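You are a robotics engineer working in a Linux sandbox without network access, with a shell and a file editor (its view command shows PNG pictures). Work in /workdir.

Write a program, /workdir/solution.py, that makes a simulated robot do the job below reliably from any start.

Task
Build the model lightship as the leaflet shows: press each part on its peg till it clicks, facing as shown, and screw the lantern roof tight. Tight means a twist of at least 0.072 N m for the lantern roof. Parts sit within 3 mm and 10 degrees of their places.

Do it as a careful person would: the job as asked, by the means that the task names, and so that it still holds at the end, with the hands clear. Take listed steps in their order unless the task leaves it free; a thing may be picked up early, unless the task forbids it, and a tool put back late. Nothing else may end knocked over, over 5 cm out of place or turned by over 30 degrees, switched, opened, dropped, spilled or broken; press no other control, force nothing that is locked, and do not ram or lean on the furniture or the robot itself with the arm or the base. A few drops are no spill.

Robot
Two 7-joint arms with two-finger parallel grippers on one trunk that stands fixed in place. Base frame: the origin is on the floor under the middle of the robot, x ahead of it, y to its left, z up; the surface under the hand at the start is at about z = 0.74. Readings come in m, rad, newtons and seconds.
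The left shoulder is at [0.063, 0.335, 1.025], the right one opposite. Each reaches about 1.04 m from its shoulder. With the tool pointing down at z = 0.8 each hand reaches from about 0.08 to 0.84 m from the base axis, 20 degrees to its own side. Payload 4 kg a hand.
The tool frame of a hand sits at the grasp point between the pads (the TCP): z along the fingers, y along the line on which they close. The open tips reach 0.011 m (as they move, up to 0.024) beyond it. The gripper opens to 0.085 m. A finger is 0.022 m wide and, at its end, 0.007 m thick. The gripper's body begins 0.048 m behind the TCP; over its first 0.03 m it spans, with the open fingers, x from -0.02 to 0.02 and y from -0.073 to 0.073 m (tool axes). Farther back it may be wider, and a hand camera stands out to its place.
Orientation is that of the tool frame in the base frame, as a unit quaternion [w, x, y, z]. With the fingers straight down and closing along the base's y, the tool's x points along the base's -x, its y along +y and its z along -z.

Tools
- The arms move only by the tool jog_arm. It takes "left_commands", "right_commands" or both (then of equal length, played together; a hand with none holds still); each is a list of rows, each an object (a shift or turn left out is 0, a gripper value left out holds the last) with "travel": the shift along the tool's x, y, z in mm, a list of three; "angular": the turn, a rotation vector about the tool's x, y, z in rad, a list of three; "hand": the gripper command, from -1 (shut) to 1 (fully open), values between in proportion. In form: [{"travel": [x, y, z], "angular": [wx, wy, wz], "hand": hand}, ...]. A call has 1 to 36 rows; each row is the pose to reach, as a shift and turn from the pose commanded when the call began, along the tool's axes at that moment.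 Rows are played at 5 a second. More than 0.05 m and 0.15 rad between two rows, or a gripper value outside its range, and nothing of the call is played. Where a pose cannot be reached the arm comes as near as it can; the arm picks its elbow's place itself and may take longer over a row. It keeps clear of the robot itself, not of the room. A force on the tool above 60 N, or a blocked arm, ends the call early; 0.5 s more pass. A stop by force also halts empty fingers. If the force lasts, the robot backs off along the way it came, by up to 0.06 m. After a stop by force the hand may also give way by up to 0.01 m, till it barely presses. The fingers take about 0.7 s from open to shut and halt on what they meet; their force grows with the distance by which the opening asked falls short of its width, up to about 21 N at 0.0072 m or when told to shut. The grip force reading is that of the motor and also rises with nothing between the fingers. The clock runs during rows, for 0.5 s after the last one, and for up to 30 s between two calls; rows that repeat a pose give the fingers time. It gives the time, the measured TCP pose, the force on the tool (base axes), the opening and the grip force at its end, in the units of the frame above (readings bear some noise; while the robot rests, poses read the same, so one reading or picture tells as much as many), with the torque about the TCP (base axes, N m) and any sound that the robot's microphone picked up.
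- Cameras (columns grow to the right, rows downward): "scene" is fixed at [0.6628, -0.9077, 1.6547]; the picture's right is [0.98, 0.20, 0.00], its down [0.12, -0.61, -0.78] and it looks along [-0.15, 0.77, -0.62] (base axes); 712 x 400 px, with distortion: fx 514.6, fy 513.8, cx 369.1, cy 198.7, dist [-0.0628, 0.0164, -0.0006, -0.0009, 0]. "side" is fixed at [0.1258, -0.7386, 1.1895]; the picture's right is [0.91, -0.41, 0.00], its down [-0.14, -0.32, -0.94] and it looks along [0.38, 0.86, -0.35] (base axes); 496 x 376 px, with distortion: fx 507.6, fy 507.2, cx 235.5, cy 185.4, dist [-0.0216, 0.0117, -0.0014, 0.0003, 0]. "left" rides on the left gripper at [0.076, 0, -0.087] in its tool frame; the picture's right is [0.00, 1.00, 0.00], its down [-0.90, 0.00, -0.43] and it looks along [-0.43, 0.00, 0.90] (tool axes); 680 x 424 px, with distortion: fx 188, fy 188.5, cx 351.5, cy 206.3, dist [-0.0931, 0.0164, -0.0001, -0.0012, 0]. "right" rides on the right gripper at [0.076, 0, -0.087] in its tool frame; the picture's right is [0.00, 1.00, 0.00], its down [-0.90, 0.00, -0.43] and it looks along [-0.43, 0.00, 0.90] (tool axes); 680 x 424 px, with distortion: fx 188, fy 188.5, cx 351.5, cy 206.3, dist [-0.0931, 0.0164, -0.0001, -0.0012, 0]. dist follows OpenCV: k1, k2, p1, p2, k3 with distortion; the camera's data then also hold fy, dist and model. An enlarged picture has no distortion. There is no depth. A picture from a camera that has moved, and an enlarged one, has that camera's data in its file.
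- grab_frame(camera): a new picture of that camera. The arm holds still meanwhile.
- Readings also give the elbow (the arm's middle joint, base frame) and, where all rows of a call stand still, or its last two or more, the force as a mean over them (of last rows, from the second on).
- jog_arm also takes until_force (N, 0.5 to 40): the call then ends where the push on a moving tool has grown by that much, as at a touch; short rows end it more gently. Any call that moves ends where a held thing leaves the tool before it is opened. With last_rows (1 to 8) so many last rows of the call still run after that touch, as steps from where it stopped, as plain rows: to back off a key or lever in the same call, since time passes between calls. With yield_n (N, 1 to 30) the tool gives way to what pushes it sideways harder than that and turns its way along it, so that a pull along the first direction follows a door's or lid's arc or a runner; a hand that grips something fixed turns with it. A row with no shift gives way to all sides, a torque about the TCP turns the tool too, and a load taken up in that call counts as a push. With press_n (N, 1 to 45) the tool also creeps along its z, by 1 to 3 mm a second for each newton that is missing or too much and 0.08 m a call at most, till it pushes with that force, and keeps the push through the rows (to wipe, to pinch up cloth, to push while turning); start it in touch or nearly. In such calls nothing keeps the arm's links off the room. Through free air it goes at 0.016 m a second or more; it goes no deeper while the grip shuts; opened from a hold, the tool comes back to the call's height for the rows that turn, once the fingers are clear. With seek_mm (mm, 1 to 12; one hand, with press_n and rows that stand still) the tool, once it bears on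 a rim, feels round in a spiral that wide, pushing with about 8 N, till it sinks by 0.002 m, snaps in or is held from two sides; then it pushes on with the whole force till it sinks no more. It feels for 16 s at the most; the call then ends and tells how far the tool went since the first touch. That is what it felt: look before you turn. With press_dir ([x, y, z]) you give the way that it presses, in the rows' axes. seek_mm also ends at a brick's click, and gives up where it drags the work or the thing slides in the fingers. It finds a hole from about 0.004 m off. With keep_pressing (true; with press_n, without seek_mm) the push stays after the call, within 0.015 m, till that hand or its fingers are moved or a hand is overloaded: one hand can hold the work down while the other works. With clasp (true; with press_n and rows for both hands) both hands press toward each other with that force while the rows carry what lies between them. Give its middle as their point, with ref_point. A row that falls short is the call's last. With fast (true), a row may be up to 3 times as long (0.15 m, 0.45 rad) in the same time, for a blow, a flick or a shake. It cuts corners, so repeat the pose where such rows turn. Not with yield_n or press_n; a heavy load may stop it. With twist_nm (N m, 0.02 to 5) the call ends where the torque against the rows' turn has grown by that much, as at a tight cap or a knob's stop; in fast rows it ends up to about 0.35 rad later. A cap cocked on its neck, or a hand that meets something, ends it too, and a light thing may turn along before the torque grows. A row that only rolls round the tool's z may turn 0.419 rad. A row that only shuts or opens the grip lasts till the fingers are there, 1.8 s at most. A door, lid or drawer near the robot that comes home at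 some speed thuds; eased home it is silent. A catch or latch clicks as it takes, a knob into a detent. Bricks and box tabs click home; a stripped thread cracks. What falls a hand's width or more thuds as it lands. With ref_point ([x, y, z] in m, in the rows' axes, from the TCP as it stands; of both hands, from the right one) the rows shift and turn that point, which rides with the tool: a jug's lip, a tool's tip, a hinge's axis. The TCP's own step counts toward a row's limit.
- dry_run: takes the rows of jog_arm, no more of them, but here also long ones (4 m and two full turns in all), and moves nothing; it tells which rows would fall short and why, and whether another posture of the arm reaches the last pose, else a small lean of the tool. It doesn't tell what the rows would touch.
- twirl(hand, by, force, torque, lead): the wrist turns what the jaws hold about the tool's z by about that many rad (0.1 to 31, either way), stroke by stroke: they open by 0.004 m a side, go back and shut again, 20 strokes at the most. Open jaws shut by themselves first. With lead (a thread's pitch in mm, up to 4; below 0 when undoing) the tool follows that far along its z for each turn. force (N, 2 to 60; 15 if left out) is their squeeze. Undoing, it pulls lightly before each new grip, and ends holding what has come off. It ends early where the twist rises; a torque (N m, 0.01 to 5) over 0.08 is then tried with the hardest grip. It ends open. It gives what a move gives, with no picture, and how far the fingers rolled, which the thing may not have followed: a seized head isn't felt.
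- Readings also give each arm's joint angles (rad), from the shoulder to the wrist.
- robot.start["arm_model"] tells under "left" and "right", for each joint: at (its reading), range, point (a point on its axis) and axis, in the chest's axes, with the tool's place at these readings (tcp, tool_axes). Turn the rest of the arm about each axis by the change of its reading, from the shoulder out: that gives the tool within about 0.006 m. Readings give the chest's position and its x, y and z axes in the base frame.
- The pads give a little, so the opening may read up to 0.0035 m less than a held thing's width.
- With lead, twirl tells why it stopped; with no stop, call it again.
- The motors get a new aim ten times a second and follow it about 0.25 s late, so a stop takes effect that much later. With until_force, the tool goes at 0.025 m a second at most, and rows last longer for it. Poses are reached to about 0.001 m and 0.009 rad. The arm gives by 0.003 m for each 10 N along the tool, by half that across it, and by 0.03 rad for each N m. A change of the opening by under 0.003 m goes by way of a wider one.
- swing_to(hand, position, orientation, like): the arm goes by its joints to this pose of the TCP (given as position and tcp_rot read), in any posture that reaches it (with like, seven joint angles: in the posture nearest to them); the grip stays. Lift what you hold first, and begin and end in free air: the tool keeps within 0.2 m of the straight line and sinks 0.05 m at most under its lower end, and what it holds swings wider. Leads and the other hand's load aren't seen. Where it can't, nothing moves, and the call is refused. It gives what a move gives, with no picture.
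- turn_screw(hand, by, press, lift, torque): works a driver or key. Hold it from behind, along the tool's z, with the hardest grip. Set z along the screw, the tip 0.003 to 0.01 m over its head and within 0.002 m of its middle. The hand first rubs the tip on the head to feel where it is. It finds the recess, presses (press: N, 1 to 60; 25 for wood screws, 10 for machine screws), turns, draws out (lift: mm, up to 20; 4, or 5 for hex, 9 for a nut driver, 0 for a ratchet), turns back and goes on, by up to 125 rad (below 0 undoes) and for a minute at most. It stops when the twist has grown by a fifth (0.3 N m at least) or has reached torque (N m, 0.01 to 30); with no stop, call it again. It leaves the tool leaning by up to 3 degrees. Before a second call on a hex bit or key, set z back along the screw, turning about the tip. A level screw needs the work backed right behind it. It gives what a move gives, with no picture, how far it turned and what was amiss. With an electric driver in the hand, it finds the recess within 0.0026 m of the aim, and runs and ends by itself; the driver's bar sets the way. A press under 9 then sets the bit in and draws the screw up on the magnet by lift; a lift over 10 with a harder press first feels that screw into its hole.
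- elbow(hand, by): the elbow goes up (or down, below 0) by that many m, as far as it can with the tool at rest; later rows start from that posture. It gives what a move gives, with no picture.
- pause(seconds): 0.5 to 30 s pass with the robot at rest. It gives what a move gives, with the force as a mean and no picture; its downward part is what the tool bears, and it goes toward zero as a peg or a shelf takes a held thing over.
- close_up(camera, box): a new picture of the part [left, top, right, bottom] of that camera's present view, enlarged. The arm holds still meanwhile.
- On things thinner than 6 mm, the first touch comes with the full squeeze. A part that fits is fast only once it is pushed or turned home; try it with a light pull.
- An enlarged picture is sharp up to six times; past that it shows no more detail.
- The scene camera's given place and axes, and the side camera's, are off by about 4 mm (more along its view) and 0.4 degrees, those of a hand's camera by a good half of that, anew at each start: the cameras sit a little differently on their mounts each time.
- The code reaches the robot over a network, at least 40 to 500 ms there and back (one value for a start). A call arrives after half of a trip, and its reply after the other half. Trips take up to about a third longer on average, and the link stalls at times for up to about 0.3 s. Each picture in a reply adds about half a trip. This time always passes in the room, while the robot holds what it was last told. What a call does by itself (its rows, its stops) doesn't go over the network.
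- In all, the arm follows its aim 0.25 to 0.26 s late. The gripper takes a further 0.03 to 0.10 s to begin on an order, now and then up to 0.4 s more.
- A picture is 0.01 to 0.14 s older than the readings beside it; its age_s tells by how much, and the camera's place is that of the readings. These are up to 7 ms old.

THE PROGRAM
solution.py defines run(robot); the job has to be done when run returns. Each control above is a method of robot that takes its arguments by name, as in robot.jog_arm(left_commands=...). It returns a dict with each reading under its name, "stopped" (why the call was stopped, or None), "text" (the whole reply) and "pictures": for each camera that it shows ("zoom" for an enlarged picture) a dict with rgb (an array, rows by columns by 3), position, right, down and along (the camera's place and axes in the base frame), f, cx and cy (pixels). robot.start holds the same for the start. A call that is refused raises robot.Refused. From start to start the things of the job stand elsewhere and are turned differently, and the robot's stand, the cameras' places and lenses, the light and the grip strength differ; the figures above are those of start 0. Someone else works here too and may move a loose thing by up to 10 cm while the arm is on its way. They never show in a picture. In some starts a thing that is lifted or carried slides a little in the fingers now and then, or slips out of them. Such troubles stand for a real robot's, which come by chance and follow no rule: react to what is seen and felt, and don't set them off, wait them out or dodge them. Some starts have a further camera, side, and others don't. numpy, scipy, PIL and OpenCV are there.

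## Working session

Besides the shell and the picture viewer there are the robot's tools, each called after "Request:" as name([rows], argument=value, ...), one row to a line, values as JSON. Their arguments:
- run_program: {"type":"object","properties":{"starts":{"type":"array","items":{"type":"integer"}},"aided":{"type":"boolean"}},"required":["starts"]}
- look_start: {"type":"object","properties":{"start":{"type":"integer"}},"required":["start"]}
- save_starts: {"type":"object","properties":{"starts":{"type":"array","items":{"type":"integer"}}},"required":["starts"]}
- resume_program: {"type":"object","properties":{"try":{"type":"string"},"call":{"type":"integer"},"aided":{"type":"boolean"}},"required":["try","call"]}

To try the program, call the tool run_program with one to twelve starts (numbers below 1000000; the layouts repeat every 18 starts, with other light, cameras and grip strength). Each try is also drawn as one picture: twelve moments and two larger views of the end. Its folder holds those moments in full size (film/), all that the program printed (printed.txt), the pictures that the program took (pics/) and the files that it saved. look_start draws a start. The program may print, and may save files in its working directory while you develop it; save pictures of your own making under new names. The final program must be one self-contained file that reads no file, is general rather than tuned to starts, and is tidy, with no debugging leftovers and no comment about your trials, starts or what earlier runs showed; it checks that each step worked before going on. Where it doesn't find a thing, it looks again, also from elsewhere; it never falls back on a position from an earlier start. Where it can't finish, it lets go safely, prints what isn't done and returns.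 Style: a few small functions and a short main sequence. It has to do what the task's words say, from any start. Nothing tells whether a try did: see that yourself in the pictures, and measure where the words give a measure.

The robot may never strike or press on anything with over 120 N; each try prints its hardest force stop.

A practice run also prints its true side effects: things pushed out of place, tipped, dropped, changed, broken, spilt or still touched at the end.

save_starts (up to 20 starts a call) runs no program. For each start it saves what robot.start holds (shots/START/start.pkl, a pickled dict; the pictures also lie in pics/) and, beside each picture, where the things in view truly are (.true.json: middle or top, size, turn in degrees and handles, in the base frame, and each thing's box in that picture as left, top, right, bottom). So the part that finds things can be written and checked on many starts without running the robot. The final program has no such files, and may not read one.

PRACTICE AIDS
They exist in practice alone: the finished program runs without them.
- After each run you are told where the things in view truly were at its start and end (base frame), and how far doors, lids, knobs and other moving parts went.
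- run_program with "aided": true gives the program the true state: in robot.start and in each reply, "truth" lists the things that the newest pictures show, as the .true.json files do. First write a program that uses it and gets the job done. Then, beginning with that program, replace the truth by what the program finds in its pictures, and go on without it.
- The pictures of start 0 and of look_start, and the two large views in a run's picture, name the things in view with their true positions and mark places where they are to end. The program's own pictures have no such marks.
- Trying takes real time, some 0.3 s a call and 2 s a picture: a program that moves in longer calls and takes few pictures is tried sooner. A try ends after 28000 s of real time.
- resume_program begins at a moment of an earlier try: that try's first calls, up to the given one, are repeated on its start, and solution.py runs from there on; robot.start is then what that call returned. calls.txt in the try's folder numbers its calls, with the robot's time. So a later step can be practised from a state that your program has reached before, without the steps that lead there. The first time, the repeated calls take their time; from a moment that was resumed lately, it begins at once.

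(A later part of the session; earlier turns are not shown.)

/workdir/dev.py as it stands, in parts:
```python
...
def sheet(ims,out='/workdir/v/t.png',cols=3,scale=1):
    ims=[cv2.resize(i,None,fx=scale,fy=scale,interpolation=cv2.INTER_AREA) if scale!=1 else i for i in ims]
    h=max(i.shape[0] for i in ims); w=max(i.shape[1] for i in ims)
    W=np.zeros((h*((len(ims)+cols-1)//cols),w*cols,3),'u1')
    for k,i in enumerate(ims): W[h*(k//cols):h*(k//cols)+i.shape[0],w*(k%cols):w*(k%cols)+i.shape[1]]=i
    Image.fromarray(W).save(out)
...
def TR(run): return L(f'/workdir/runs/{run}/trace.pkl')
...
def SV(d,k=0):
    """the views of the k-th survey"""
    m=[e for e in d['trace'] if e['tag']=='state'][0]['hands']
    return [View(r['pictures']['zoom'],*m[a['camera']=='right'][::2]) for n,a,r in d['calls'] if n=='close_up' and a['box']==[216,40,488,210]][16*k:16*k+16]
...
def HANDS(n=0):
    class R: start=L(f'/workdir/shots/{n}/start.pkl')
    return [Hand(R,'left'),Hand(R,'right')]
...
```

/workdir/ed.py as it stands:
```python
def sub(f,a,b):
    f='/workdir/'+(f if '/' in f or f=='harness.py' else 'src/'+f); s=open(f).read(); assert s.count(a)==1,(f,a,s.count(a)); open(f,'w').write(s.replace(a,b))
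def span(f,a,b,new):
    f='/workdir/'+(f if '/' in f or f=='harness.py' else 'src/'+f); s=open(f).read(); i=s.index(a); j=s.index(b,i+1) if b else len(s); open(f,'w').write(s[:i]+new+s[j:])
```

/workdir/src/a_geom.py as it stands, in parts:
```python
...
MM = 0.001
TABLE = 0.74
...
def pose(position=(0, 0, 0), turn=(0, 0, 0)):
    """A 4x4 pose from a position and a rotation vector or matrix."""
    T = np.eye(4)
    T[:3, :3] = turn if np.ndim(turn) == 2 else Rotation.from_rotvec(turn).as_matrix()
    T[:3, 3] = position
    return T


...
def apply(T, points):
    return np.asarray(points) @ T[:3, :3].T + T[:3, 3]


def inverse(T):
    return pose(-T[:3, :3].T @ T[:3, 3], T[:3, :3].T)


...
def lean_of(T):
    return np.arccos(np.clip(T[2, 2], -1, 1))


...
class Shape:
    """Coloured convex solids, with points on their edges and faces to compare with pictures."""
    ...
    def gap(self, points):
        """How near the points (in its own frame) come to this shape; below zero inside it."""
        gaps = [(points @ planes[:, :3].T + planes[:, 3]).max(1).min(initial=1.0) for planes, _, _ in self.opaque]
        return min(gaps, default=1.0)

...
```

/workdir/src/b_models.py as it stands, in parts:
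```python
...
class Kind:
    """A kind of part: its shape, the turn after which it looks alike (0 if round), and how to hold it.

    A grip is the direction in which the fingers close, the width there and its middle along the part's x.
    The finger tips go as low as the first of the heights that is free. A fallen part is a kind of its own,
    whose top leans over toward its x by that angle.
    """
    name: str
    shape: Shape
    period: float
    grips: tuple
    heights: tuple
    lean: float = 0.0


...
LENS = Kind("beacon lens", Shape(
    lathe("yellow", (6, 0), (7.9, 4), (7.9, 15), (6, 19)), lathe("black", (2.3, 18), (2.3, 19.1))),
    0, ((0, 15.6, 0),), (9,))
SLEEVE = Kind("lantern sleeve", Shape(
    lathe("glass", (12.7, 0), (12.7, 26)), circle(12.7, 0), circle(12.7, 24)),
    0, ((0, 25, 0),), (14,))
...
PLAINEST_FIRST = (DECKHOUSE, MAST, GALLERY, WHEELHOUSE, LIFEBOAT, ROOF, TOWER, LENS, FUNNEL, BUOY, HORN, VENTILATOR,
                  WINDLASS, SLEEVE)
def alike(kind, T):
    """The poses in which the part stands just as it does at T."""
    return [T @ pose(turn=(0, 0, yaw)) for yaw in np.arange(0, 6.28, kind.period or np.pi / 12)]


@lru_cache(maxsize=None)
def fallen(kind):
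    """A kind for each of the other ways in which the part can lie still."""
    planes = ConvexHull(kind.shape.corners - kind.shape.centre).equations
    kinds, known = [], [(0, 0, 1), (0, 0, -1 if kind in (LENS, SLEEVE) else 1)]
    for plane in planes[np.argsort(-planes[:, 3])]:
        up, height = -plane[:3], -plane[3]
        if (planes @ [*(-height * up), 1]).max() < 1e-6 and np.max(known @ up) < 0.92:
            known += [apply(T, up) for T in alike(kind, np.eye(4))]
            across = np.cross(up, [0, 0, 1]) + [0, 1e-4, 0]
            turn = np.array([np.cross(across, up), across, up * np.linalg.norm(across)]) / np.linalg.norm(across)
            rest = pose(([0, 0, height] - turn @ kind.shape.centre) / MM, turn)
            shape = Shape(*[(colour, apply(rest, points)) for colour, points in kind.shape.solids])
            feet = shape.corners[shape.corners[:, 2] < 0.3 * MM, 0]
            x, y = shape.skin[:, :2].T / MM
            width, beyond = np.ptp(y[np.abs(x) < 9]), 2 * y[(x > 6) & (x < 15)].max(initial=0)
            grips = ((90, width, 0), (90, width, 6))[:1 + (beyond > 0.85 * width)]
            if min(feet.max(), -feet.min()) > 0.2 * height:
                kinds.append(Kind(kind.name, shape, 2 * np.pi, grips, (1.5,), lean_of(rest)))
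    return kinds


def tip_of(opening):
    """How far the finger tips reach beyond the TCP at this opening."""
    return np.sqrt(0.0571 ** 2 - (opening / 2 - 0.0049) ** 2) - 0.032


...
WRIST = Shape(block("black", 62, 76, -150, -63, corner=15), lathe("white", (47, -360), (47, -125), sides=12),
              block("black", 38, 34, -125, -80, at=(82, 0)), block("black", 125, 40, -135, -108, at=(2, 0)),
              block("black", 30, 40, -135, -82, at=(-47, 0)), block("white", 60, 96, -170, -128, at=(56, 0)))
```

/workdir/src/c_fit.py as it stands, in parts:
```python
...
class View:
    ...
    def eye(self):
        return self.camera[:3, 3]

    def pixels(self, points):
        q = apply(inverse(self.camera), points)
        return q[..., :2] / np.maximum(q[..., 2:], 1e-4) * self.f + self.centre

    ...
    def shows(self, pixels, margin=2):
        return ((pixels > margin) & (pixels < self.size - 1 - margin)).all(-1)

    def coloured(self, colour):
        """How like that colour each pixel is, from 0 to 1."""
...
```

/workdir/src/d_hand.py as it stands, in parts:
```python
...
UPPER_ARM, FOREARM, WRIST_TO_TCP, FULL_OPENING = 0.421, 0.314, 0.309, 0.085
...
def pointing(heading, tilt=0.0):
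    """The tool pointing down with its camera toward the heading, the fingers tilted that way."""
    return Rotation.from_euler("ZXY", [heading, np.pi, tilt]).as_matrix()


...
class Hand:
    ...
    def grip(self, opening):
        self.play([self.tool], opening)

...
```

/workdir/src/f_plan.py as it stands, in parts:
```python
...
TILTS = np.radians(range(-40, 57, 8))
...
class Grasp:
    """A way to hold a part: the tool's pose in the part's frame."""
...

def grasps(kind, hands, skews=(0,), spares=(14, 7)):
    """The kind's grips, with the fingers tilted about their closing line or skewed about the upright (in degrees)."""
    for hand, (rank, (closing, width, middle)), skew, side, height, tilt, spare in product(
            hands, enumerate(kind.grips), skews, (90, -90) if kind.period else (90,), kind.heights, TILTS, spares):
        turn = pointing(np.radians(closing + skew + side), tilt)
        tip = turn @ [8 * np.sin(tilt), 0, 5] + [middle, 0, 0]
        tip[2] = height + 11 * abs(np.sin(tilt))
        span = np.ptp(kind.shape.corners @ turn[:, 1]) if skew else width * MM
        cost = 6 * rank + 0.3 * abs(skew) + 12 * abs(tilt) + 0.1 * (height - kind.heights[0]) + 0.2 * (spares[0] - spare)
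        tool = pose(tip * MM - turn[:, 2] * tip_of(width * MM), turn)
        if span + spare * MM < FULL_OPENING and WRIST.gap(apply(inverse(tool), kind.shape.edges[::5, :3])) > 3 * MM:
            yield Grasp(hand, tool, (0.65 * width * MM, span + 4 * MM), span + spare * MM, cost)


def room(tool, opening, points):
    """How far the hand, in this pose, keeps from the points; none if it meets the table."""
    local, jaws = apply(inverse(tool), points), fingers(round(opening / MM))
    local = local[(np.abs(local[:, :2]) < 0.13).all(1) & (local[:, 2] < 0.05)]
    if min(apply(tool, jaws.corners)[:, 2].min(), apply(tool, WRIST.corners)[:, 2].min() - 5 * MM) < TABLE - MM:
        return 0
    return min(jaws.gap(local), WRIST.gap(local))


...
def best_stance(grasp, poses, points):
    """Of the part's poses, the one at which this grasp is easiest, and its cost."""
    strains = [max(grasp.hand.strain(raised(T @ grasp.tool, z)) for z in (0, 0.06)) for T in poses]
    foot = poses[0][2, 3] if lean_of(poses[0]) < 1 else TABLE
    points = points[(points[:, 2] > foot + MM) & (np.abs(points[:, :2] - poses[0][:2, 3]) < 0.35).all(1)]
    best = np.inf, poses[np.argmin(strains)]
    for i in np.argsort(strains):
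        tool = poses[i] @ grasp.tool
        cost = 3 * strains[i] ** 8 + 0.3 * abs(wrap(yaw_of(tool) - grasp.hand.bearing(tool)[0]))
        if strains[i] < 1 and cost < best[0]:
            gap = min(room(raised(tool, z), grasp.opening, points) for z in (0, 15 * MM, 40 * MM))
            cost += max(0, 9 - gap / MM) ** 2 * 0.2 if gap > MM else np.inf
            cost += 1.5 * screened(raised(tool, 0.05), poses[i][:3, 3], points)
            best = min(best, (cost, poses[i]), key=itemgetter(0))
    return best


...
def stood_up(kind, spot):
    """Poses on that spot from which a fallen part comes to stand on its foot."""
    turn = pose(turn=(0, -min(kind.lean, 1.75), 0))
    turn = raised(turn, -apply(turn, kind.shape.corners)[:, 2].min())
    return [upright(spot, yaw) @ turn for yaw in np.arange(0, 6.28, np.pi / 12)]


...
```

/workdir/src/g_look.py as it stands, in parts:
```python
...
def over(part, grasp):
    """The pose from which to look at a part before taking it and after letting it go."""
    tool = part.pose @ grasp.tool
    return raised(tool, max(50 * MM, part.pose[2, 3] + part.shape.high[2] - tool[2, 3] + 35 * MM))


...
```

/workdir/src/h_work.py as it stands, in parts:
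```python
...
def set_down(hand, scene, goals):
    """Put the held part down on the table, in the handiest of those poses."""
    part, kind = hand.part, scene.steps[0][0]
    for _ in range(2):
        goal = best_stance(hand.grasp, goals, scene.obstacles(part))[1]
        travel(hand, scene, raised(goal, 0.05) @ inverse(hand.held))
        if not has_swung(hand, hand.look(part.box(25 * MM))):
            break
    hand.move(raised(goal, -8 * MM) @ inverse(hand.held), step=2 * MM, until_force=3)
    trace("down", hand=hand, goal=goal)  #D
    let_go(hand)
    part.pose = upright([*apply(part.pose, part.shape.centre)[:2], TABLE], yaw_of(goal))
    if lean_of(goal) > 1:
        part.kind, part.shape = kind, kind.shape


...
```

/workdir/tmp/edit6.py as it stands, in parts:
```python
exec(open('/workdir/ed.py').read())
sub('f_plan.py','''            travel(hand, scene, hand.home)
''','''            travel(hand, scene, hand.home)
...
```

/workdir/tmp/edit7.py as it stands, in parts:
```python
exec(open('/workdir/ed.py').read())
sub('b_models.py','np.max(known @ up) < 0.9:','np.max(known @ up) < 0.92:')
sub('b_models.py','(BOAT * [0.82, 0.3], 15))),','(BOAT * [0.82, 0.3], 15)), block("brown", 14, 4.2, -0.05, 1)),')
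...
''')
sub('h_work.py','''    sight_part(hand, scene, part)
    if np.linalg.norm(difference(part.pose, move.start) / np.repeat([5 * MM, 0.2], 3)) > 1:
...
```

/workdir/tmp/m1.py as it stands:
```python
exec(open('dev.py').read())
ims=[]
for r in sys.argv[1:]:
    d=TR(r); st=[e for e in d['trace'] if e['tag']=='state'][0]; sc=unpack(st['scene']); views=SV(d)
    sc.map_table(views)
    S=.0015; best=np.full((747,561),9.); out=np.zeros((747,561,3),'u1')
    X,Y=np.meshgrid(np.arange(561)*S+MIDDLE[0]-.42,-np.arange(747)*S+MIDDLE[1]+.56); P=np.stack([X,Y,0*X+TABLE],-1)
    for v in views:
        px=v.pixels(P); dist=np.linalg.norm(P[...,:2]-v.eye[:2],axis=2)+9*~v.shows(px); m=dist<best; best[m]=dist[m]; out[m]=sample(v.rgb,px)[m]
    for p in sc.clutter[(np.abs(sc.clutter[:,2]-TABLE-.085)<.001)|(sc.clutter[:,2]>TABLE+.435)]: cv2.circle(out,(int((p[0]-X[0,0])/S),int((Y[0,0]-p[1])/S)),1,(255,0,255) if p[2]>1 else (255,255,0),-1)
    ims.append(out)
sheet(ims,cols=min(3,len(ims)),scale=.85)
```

```bash
cd /workdir && export OMP_NUM_THREADS=1 OPENBLAS_NUM_THREADS=1; cat > tmp/ed1.py <<'EOF'
from ed import *
sub('b_models.py','''    The finger tips go as low as the first of the heights that is free. A fallen part is a kind of its own,
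    whose top leans over toward its x by that angle.
''','''    The finger tips go as low as the first of the heights that is free. A fallen part is a kind of its own,
    whose top leans over toward its x; turned back by the lean, it drops onto its foot or at least its side.
''')
span('b_models.py','@lru_cache(maxsize=None)\ndef fallen','def tip_of','''def steadiness(shape, way=(1, 0, 0)):
    """How far the shape can be tipped, that way or back, before it falls over."""
    feet = (shape.corners[shape.corners[:, 2] < 0.3 * MM] - shape.centre) @ way
    return np.arctan2(min(feet.max(), -feet.min()), shape.centre[2])


@lru_cache(maxsize=None)
def fallen(kind):
    """A kind for each of the other ways in which the part can lie still."""
    planes = ConvexHull(kind.shape.corners - kind.shape.centre).equations
    kinds, known = [], [(0, 0, 1), (0, 0, -1 if kind in (LENS, SLEEVE) else 1)]
    for plane in planes[np.argsort(-planes[:, 3])]:
        up, height = -plane[:3], -plane[3]
        if (planes @ [*(-height * up), 1]).max() < 1e-6 and np.max(known @ up) < 0.975:
            known += [apply(T, up) for T in alike(kind, np.eye(4))]
            across = np.cross(up, [0, 0, 1]) + [0, 1e-4, 0]
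            across /= np.linalg.norm(across)
            turn = np.array([np.cross(across, up), across, up])
            rest = pose(([0, 0, height] - turn @ kind.shape.centre) / MM, turn)
            shape = Shape(*[(colour, apply(rest, points)) for colour, points in kind.shape.solids])
            x, y = shape.skin[:, :2].T / MM
            grips = [(90, np.ptp(y[np.abs(x - at) < 7]), at) for at in sorted(np.arange(x.min(), x.max(), 2.5), key=abs)]
            lean = lean_of(rest) - max(steadiness(kind.shape, np.cross(across, [0, 0, 1])) - 0.4, 0)
            if steadiness(shape) > 0.15:
                kinds.append(Kind(kind.name, shape, 2 * np.pi, tuple(grips), (1.5, 4, 10, 25), min(lean, 1.75)))
    return kinds


''')
span('f_plan.py','def grasps','def room','''def pinches(shape, tool, width):
    """Whether the pads would close on about that width of the shape, and not with their rims on a slope."""
    x, y, z = apply(inverse(tool), np.vstack([shape.skin[:, :3], shape.edges[:, :3]])).T
    depth = np.minimum(11 * MM - np.abs(x), tip_of(width) - z)
    outer, inner = (np.ptp(np.r_[0, y[depth > margin]]) for margin in (0, 2.5 * MM))
    return inner > max(outer - 0.6 * MM, 0.85 * width, 9 * MM)


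def grasps(kind, hands, skews=(0,), spares=(14, 7)):
    """The kind's grips, with the fingers tilted about their closing line or skewed about the upright (in degrees)."""
    for (rank, (closing, width, middle)), skew, side, height, tilt in product(
            enumerate(kind.grips), skews, (90, -90) if kind.period else (90,), kind.heights, TILTS):
        turn = pointing(np.radians(closing + skew + side), tilt)
        tip = turn @ [8 * np.sin(tilt), 0, 5] + [middle, 0, 0]
        tip[2] = height + 11 * abs(np.sin(tilt))
        tool = pose(tip * MM - turn[:, 2] * tip_of(width * MM), turn)
        span = 2 * np.abs(kind.shape.corners @ turn[:, 1]).max() if skew or kind.lean else width * MM
        cost = (0.3 if kind.lean else 6) * rank + 0.3 * abs(skew) + 12 * abs(tilt) + 0.1 * (height - kind.heights[0])
        if kind.lean and not pinches(kind.shape, tool, width * MM):
            continue
        if WRIST.gap(apply(inverse(tool), kind.shape.edges[::5, :3])) > 3 * MM:
            yield from (Grasp(hand, tool, (0.65 * width * MM, span + 4 * MM), span + spare * MM, cost + 0.2 * (spares[0] - spare))
                        for hand, spare in product(hands, spares) if span + spare * MM < FULL_OPENING)


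''')
sub('f_plan.py','if lean_of(poses[0]) < 1 else','if lean_of(poses[0]) < 0.5 else')
sub('f_plan.py','turn = pose(turn=(0, -min(kind.lean, 1.75), 0))','turn = pose(turn=(0, -kind.lean, 0))')
sub('h_work.py','if lean_of(goal) > 1:','if lean_of(goal) > 0.5:')
EOF
PYTHONPATH=. python tmp/ed1.py; cat > tmp/w2.py <<'EOF'
exec(open('dev.py').read())
hands=HANDS()[:1]
for kind in PLAINEST_FIRST:
    for i,w in enumerate(fallen(kind)):
        t0=time.time(); gs=list(grasps(w,hands)); end=stood_up(w,np.array([0,0,TABLE]))[0]; none=np.zeros((0,3))
        ok=[g for g in gs if room(end@g.tool,g.opening,none)>0 and room(pose([0,0,TABLE])@g.tool,g.opening,none)>0]
        ok.sort(key=lambda g:g.cost)
        print(kind.name,i,'h %.0f lean %.0f'%(w.shape.high[2]*1e3,np.degrees(w.lean)),len(gs),len(ok),'%.1fs'%(time.time()-t0),sorted({(round(np.degrees(np.arcsin(g.tool[0,2]))),int(np.sign(g.tool[0,0]))) for g in ok}), ['w%.0f x%.0f z%.0f'%(g.widths[0]/.65e-3,*apply(g.tool,[0,0,.02])[[0,2]]*1e3) for g in ok[:1]])
EOF
python tmp/w2.py
```

```text
deckhouse 0 h 37 lean 100 0 0 1.8s [] []
deckhouse 1 h 37 lean 100 0 0 2.0s [] []
deckhouse 2 h 30 lean 100 7018 1265 5.5s [(-56, -1), (-48, -1), (-40, -1), (-40, 1), (-32, -1), (-32, 1), (-24, -1), (-24, 1), (-16, 1), (-8, 1)] ['w40 x-3 z9']
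deckhouse 3 h 40 lean 53 0 0 1.5s [] []
deckhouse 4 h 40 lean 53 0 0 1.3s [] []
deckhouse 5 h 84 lean 38 2452 1718 2.5s [(-56, -1), (-48, -1), (-40, -1), (-40, 1), (-32, -1), (-32, 1), (-24, -1), (-24, 1), (-16, -1), (-16, 1), (-8, -1), (-8, 1), (0, -1), (0, 1), (8, -1), (8, 1), (16, -1), (16, 1), (24, 1), (32, 1), (40, 1)] ['w40 x1 z5']
deckhouse 6 h 84 lean 38 2452 1718 2.6s [(-56, -1), (-48, -1), (-40, -1), (-40, 1), (-32, -1), (-32, 1), (-24, -1), (-24, 1), (-16, -1), (-16, 1), (-8, -1), (-8, 1), (0, -1), (0, 1), (8, -1), (8, 1), (16, -1), (16, 1), (24, 1), (32, 1), (40, 1)] ['w40 x1 z5']
mast 0 h 14 lean 91 1450 248 3.4s [(-56, -1), (-48, -1), (-40, -1), (-40, 1), (-32, -1), (-32, 1), (-24, -1), (-24, 1), (-16, -1), (-16, 1), (-8, 1), (0, 1)] ['w5 x36 z7']
railed gallery 0 h 11 lean 100 838 60 1.2s [(-56, -1), (-48, -1), (-40, 1), (-32, 1)] ['w46 x2 z9']
wheelhouse 0 h 22 lean 100 1214 38 0.9s [(-56, -1), (-40, 1)] ['w34 x-3 z14']
wheelhouse 1 h 26 lean 64 1384 456 1.0s [(-56, -1), (-48, -1), (-40, -1), (-40, 1), (-32, -1), (-32, 1), (-24, -1), (-24, 1), (-16, -1), (-16, 1), (-8, 1), (0, 1)] ['w34 x3 z8']
wheelhouse 2 h 34 lean 55 1850 870 1.7s [(-56, -1), (-48, -1), (-40, -1), (-40, 1), (-32, -1), (-32, 1), (-24, -1), (-24, 1), (-16, -1), (-16, 1), (-8, -1), (-8, 1), (0, -1), (0, 1), (8, 1), (16, 1)] ['w23 x-0 z6']
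lifeboat 0 h 15 lean 66 328 92 0.5s [(-56, -1), (-48, -1), (-40, -1), (-40, 1), (-32, -1), (-32, 1), (-24, -1), (-24, 1), (-16, 1), (-8, 1)] ['w45 x0 z5']
lifeboat 1 h 15 lean 100 150 2 0.9s [(-40, 1)] ['w15 x-4 z15']
lifeboat 2 h 17 lean 100 24 0 0.4s [] []
lantern roof 0 h 29 lean 88 1532 127 1.1s [(-56, -1), (-48, -1), (-40, -1), (-40, 1), (-32, 1), (-24, 1)] ['w29 x2 z10']
lantern roof 1 h 24 lean 100 1646 86 1.3s [(-56, -1), (-48, -1), (-40, 1), (-32, 1)] ['w30 x-4 z12']
light tower 0 h 30 lean 92 3686 634 6.2s [(-56, -1), (-48, -1), (-40, -1), (-40, 1), (-32, -1), (-32, 1), (-24, -1), (-24, 1), (-16, -1), (-16, 1), (-8, 1), (0, 1)] ['w27 x-4 z10']
beacon lens 0 h 16 lean 81 778 66 0.5s [(-56, -1), (-48, -1), (-40, -1), (-40, 1), (-32, -1), (-32, 1), (-24, 1)] ['w16 x-0 z11']
funnel 0 h 19 lean 89 1768 264 1.5s [(-56, -1), (-48, -1), (-40, -1), (-40, 1), (-32, -1), (-32, 1), (-24, 1), (-16, 1)] ['w19 x-2 z10']
funnel 1 h 42 lean 100 1664 54 1.1s [(-56, -1), (-40, 1)] ['w19 x-3 z12']
buoy 0 h 20 lean 89 904 28 1.0s [(-56, -1), (-48, -1), (-40, 1), (-32, 1)] ['w18 x-1 z12']
fog horn 0 h 17 lean 90 594 42 0.9s [(-56, -1), (-48, -1), (-40, -1), (-40, 1), (-32, 1), (-24, 1)] ['w20 x1 z10']
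fog horn 1 h 17 lean 90 602 38 1.0s [(-56, -1), (-48, -1), (-40, -1), (-40, 1), (-32, 1), (-24, 1)] ['w20 x1 z10']
fog horn 2 h 18 lean 90 1516 236 1.4s [(-56, -1), (-48, -1), (-40, -1), (-40, 1), (-32, 1), (-24, 1)] ['w17 x1 z11']
fog horn 3 h 18 lean 90 842 18 0.9s [(-56, -1), (-48, -1), (-40, 1), (-32, 1)] ['w14 x-7 z12']
fog horn 4 h 21 lean 72 808 106 1.0s [(-56, -1), (-48, -1), (-40, -1), (-40, 1), (-32, -1), (-32, 1), (-24, -1), (-24, 1), (-16, 1), (-8, 1)] ['w13 x-4 z17']
fog horn 5 h 21 lean 89 1160 168 1.3s [(-56, -1), (-48, -1), (-40, -1), (-40, 1), (-32, 1), (-24, 1)] ['w18 x-1 z10']
fog horn 6 h 21 lean 89 1168 172 1.3s [(-56, -1), (-48, -1), (-40, -1), (-40, 1), (-32, 1), (-24, 1)] ['w18 x-1 z10']
ventilator 0 h 16 lean 90 704 28 1.0s [(-56, -1), (-48, -1), (-40, -1), (-40, 1), (-32, 1), (-24, 1)] ['w15 x2 z13']
ventilator 1 h 16 lean 90 706 28 1.0s [(-56, -1), (-48, -1), (-40, -1), (-40, 1), (-32, 1), (-24, 1)] ['w15 x2 z13']
ventilator 2 h 17 lean 90 498 0 0.6s [] []
ventilator 3 h 17 lean 90 500 0 0.8s [] []
ventilator 4 h 14 lean 90 1274 155 1.4s [(-56, -1), (-48, -1), (-40, -1), (-40, 1), (-32, 1), (-24, 1)] ['w16 x2 z11']
windlass 0 h 16 lean 67 1208 273 1.2s [(-56, -1), (-48, -1), (-40, -1), (-40, 1), (-32, -1), (-32, 1), (-24, -1), (-24, 1), (-16, -1), (-16, 1), (-8, 1), (0, 1)] ['w24 x1 z8']
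windlass 1 h 24 lean 56 1348 568 1.3s [(-56, -1), (-48, -1), (-40, -1), (-40, 1), (-32, -1), (-32, 1), (-24, -1), (-24, 1), (-16, -1), (-16, 1), (-8, -1), (-8, 1), (0, 1), (8, 1)] ['w16 x-0 z9']
lantern sleeve 0 h 25 lean 69 1700 480 1.1s [(-56, -1), (-48, -1), (-40, -1), (-40, 1), (-32, -1), (-32, 1), (-24, -1), (-24, 1), (-16, -1), (-16, 1), (-8, 1), (0, 1)] ['w25 x-2 z8']
```

```bash
cd /workdir && export OMP_NUM_THREADS=1 OPENBLAS_NUM_THREADS=1; cat > tmp/ed1.py <<'EOF'
from ed import *
sub('b_models.py','np.cross(up, [0, 0, 1]) + [0, 1e-4, 0]','np.cross(up, [0, 0, 1]) + [1e-4, 0, 0]')
sub('f_plan.py','''        if kind.lean and not pinches(kind.shape, tool, width * MM):
            continue
        if WRIST.gap(''','''        cost += 10 * (kind.lean > 0 and not pinches(kind.shape, tool, width * MM))
        if WRIST.gap(''')
sub('b_models.py','''            lean = lean_of(rest)''','''            grips = tuple(grip for grip in grips if grip[1] > 10)
            lean = lean_of(rest)''')
sub('b_models.py','tuple(grips), (1.5','grips, (1.5')
EOF
PYTHONPATH=. python tmp/ed1.py; python tmp/w2.py | grep "lifeboat\|ventil\|mast\|wheel" | cut -c1-60,150-; python tmp/m1.py 025_start62 025_start63 025_start64
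```

```text
mast 0 h 14 lean 91 3536 775 2.3s [(-56, -1), (-48, -1), (-4 (0, 1)] ['w11 x38 z7']
wheelhouse 0 h 22 lean 100 2912 147 1.8s [(-56, -1), (-48, -
wheelhouse 1 h 26 lean 64 2080 724 0.9s [(-56, -1), (-48, -18, 1), (0, 1), (8, 1)] ['w34 x3 z8']
wheelhouse 2 h 34 lean 55 2080 931 1.3s [(-56, -1), (-48, -18, -1), (-8, 1), (0, -1), (0, 1), (8, 1), (16, 1)] ['w23 x-0 z6']
lifeboat 0 h 15 lean 66 1456 395 1.2s [(-56, -1), (-48, -1), 1), (0, 1)] ['w44 x0 z5']
lifeboat 1 h 15 lean 100 1456 6 0.7s [(-56, -1), (-40, 1)] [
lifeboat 2 h 17 lean 100 1664 24 0.8s [(-56, -1), (-40, 1)] 
ventilator 0 h 16 lean 90 2912 340 1.3s [(-56, -1), (-48, -1
ventilator 1 h 16 lean 90 2912 340 1.5s [(-56, -1), (-48, -1
ventilator 2 h 17 lean 90 2912 340 1.6s [(-56, -1), (-48, -1
ventilator 3 h 17 lean 90 2912 340 1.2s [(-56, -1), (-48, -1
ventilator 4 h 14 lean 90 2912 340 1.7s [(-56, -1), (-48, -1
```

View /workdir/v/t.png

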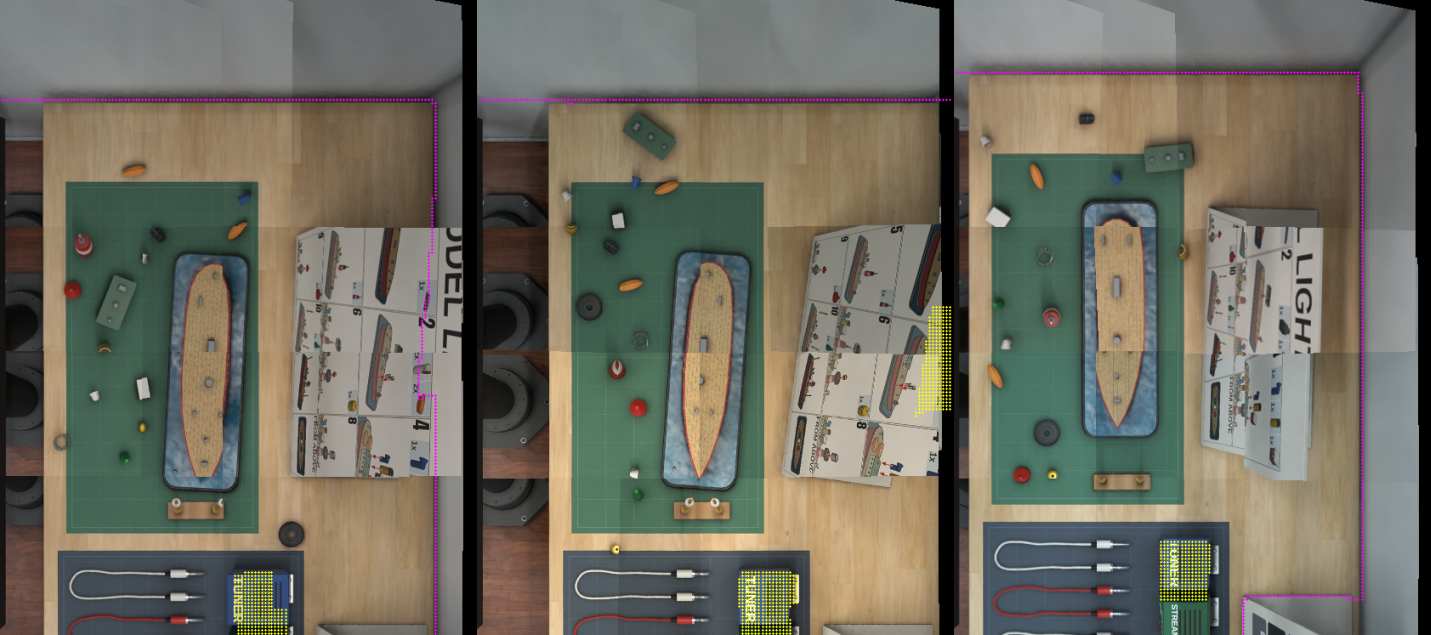

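```bash
cd /workdir && export OMP_NUM_THREADS=1 OPENBLAS_NUM_THREADS=1; cat > tmp/m2.py <<'EOF'
exec(open('dev.py').read())
d=TR('025_start62'); views=SV(d); ims=[]
for v in views:
    p=v.pixels(np.array([.66,-.38,TABLE]))
    if v.shows(p,-40):
        im=v.rgb.copy(); m=np.dstack([v.coloured(c) for c in('wood','mat','slate')])
        ims+=[im,np.uint8(m*255)]
sheet(ims,cols=4,scale=.55)
EOF
python tmp/m2.py
```

```text
(no output)
```

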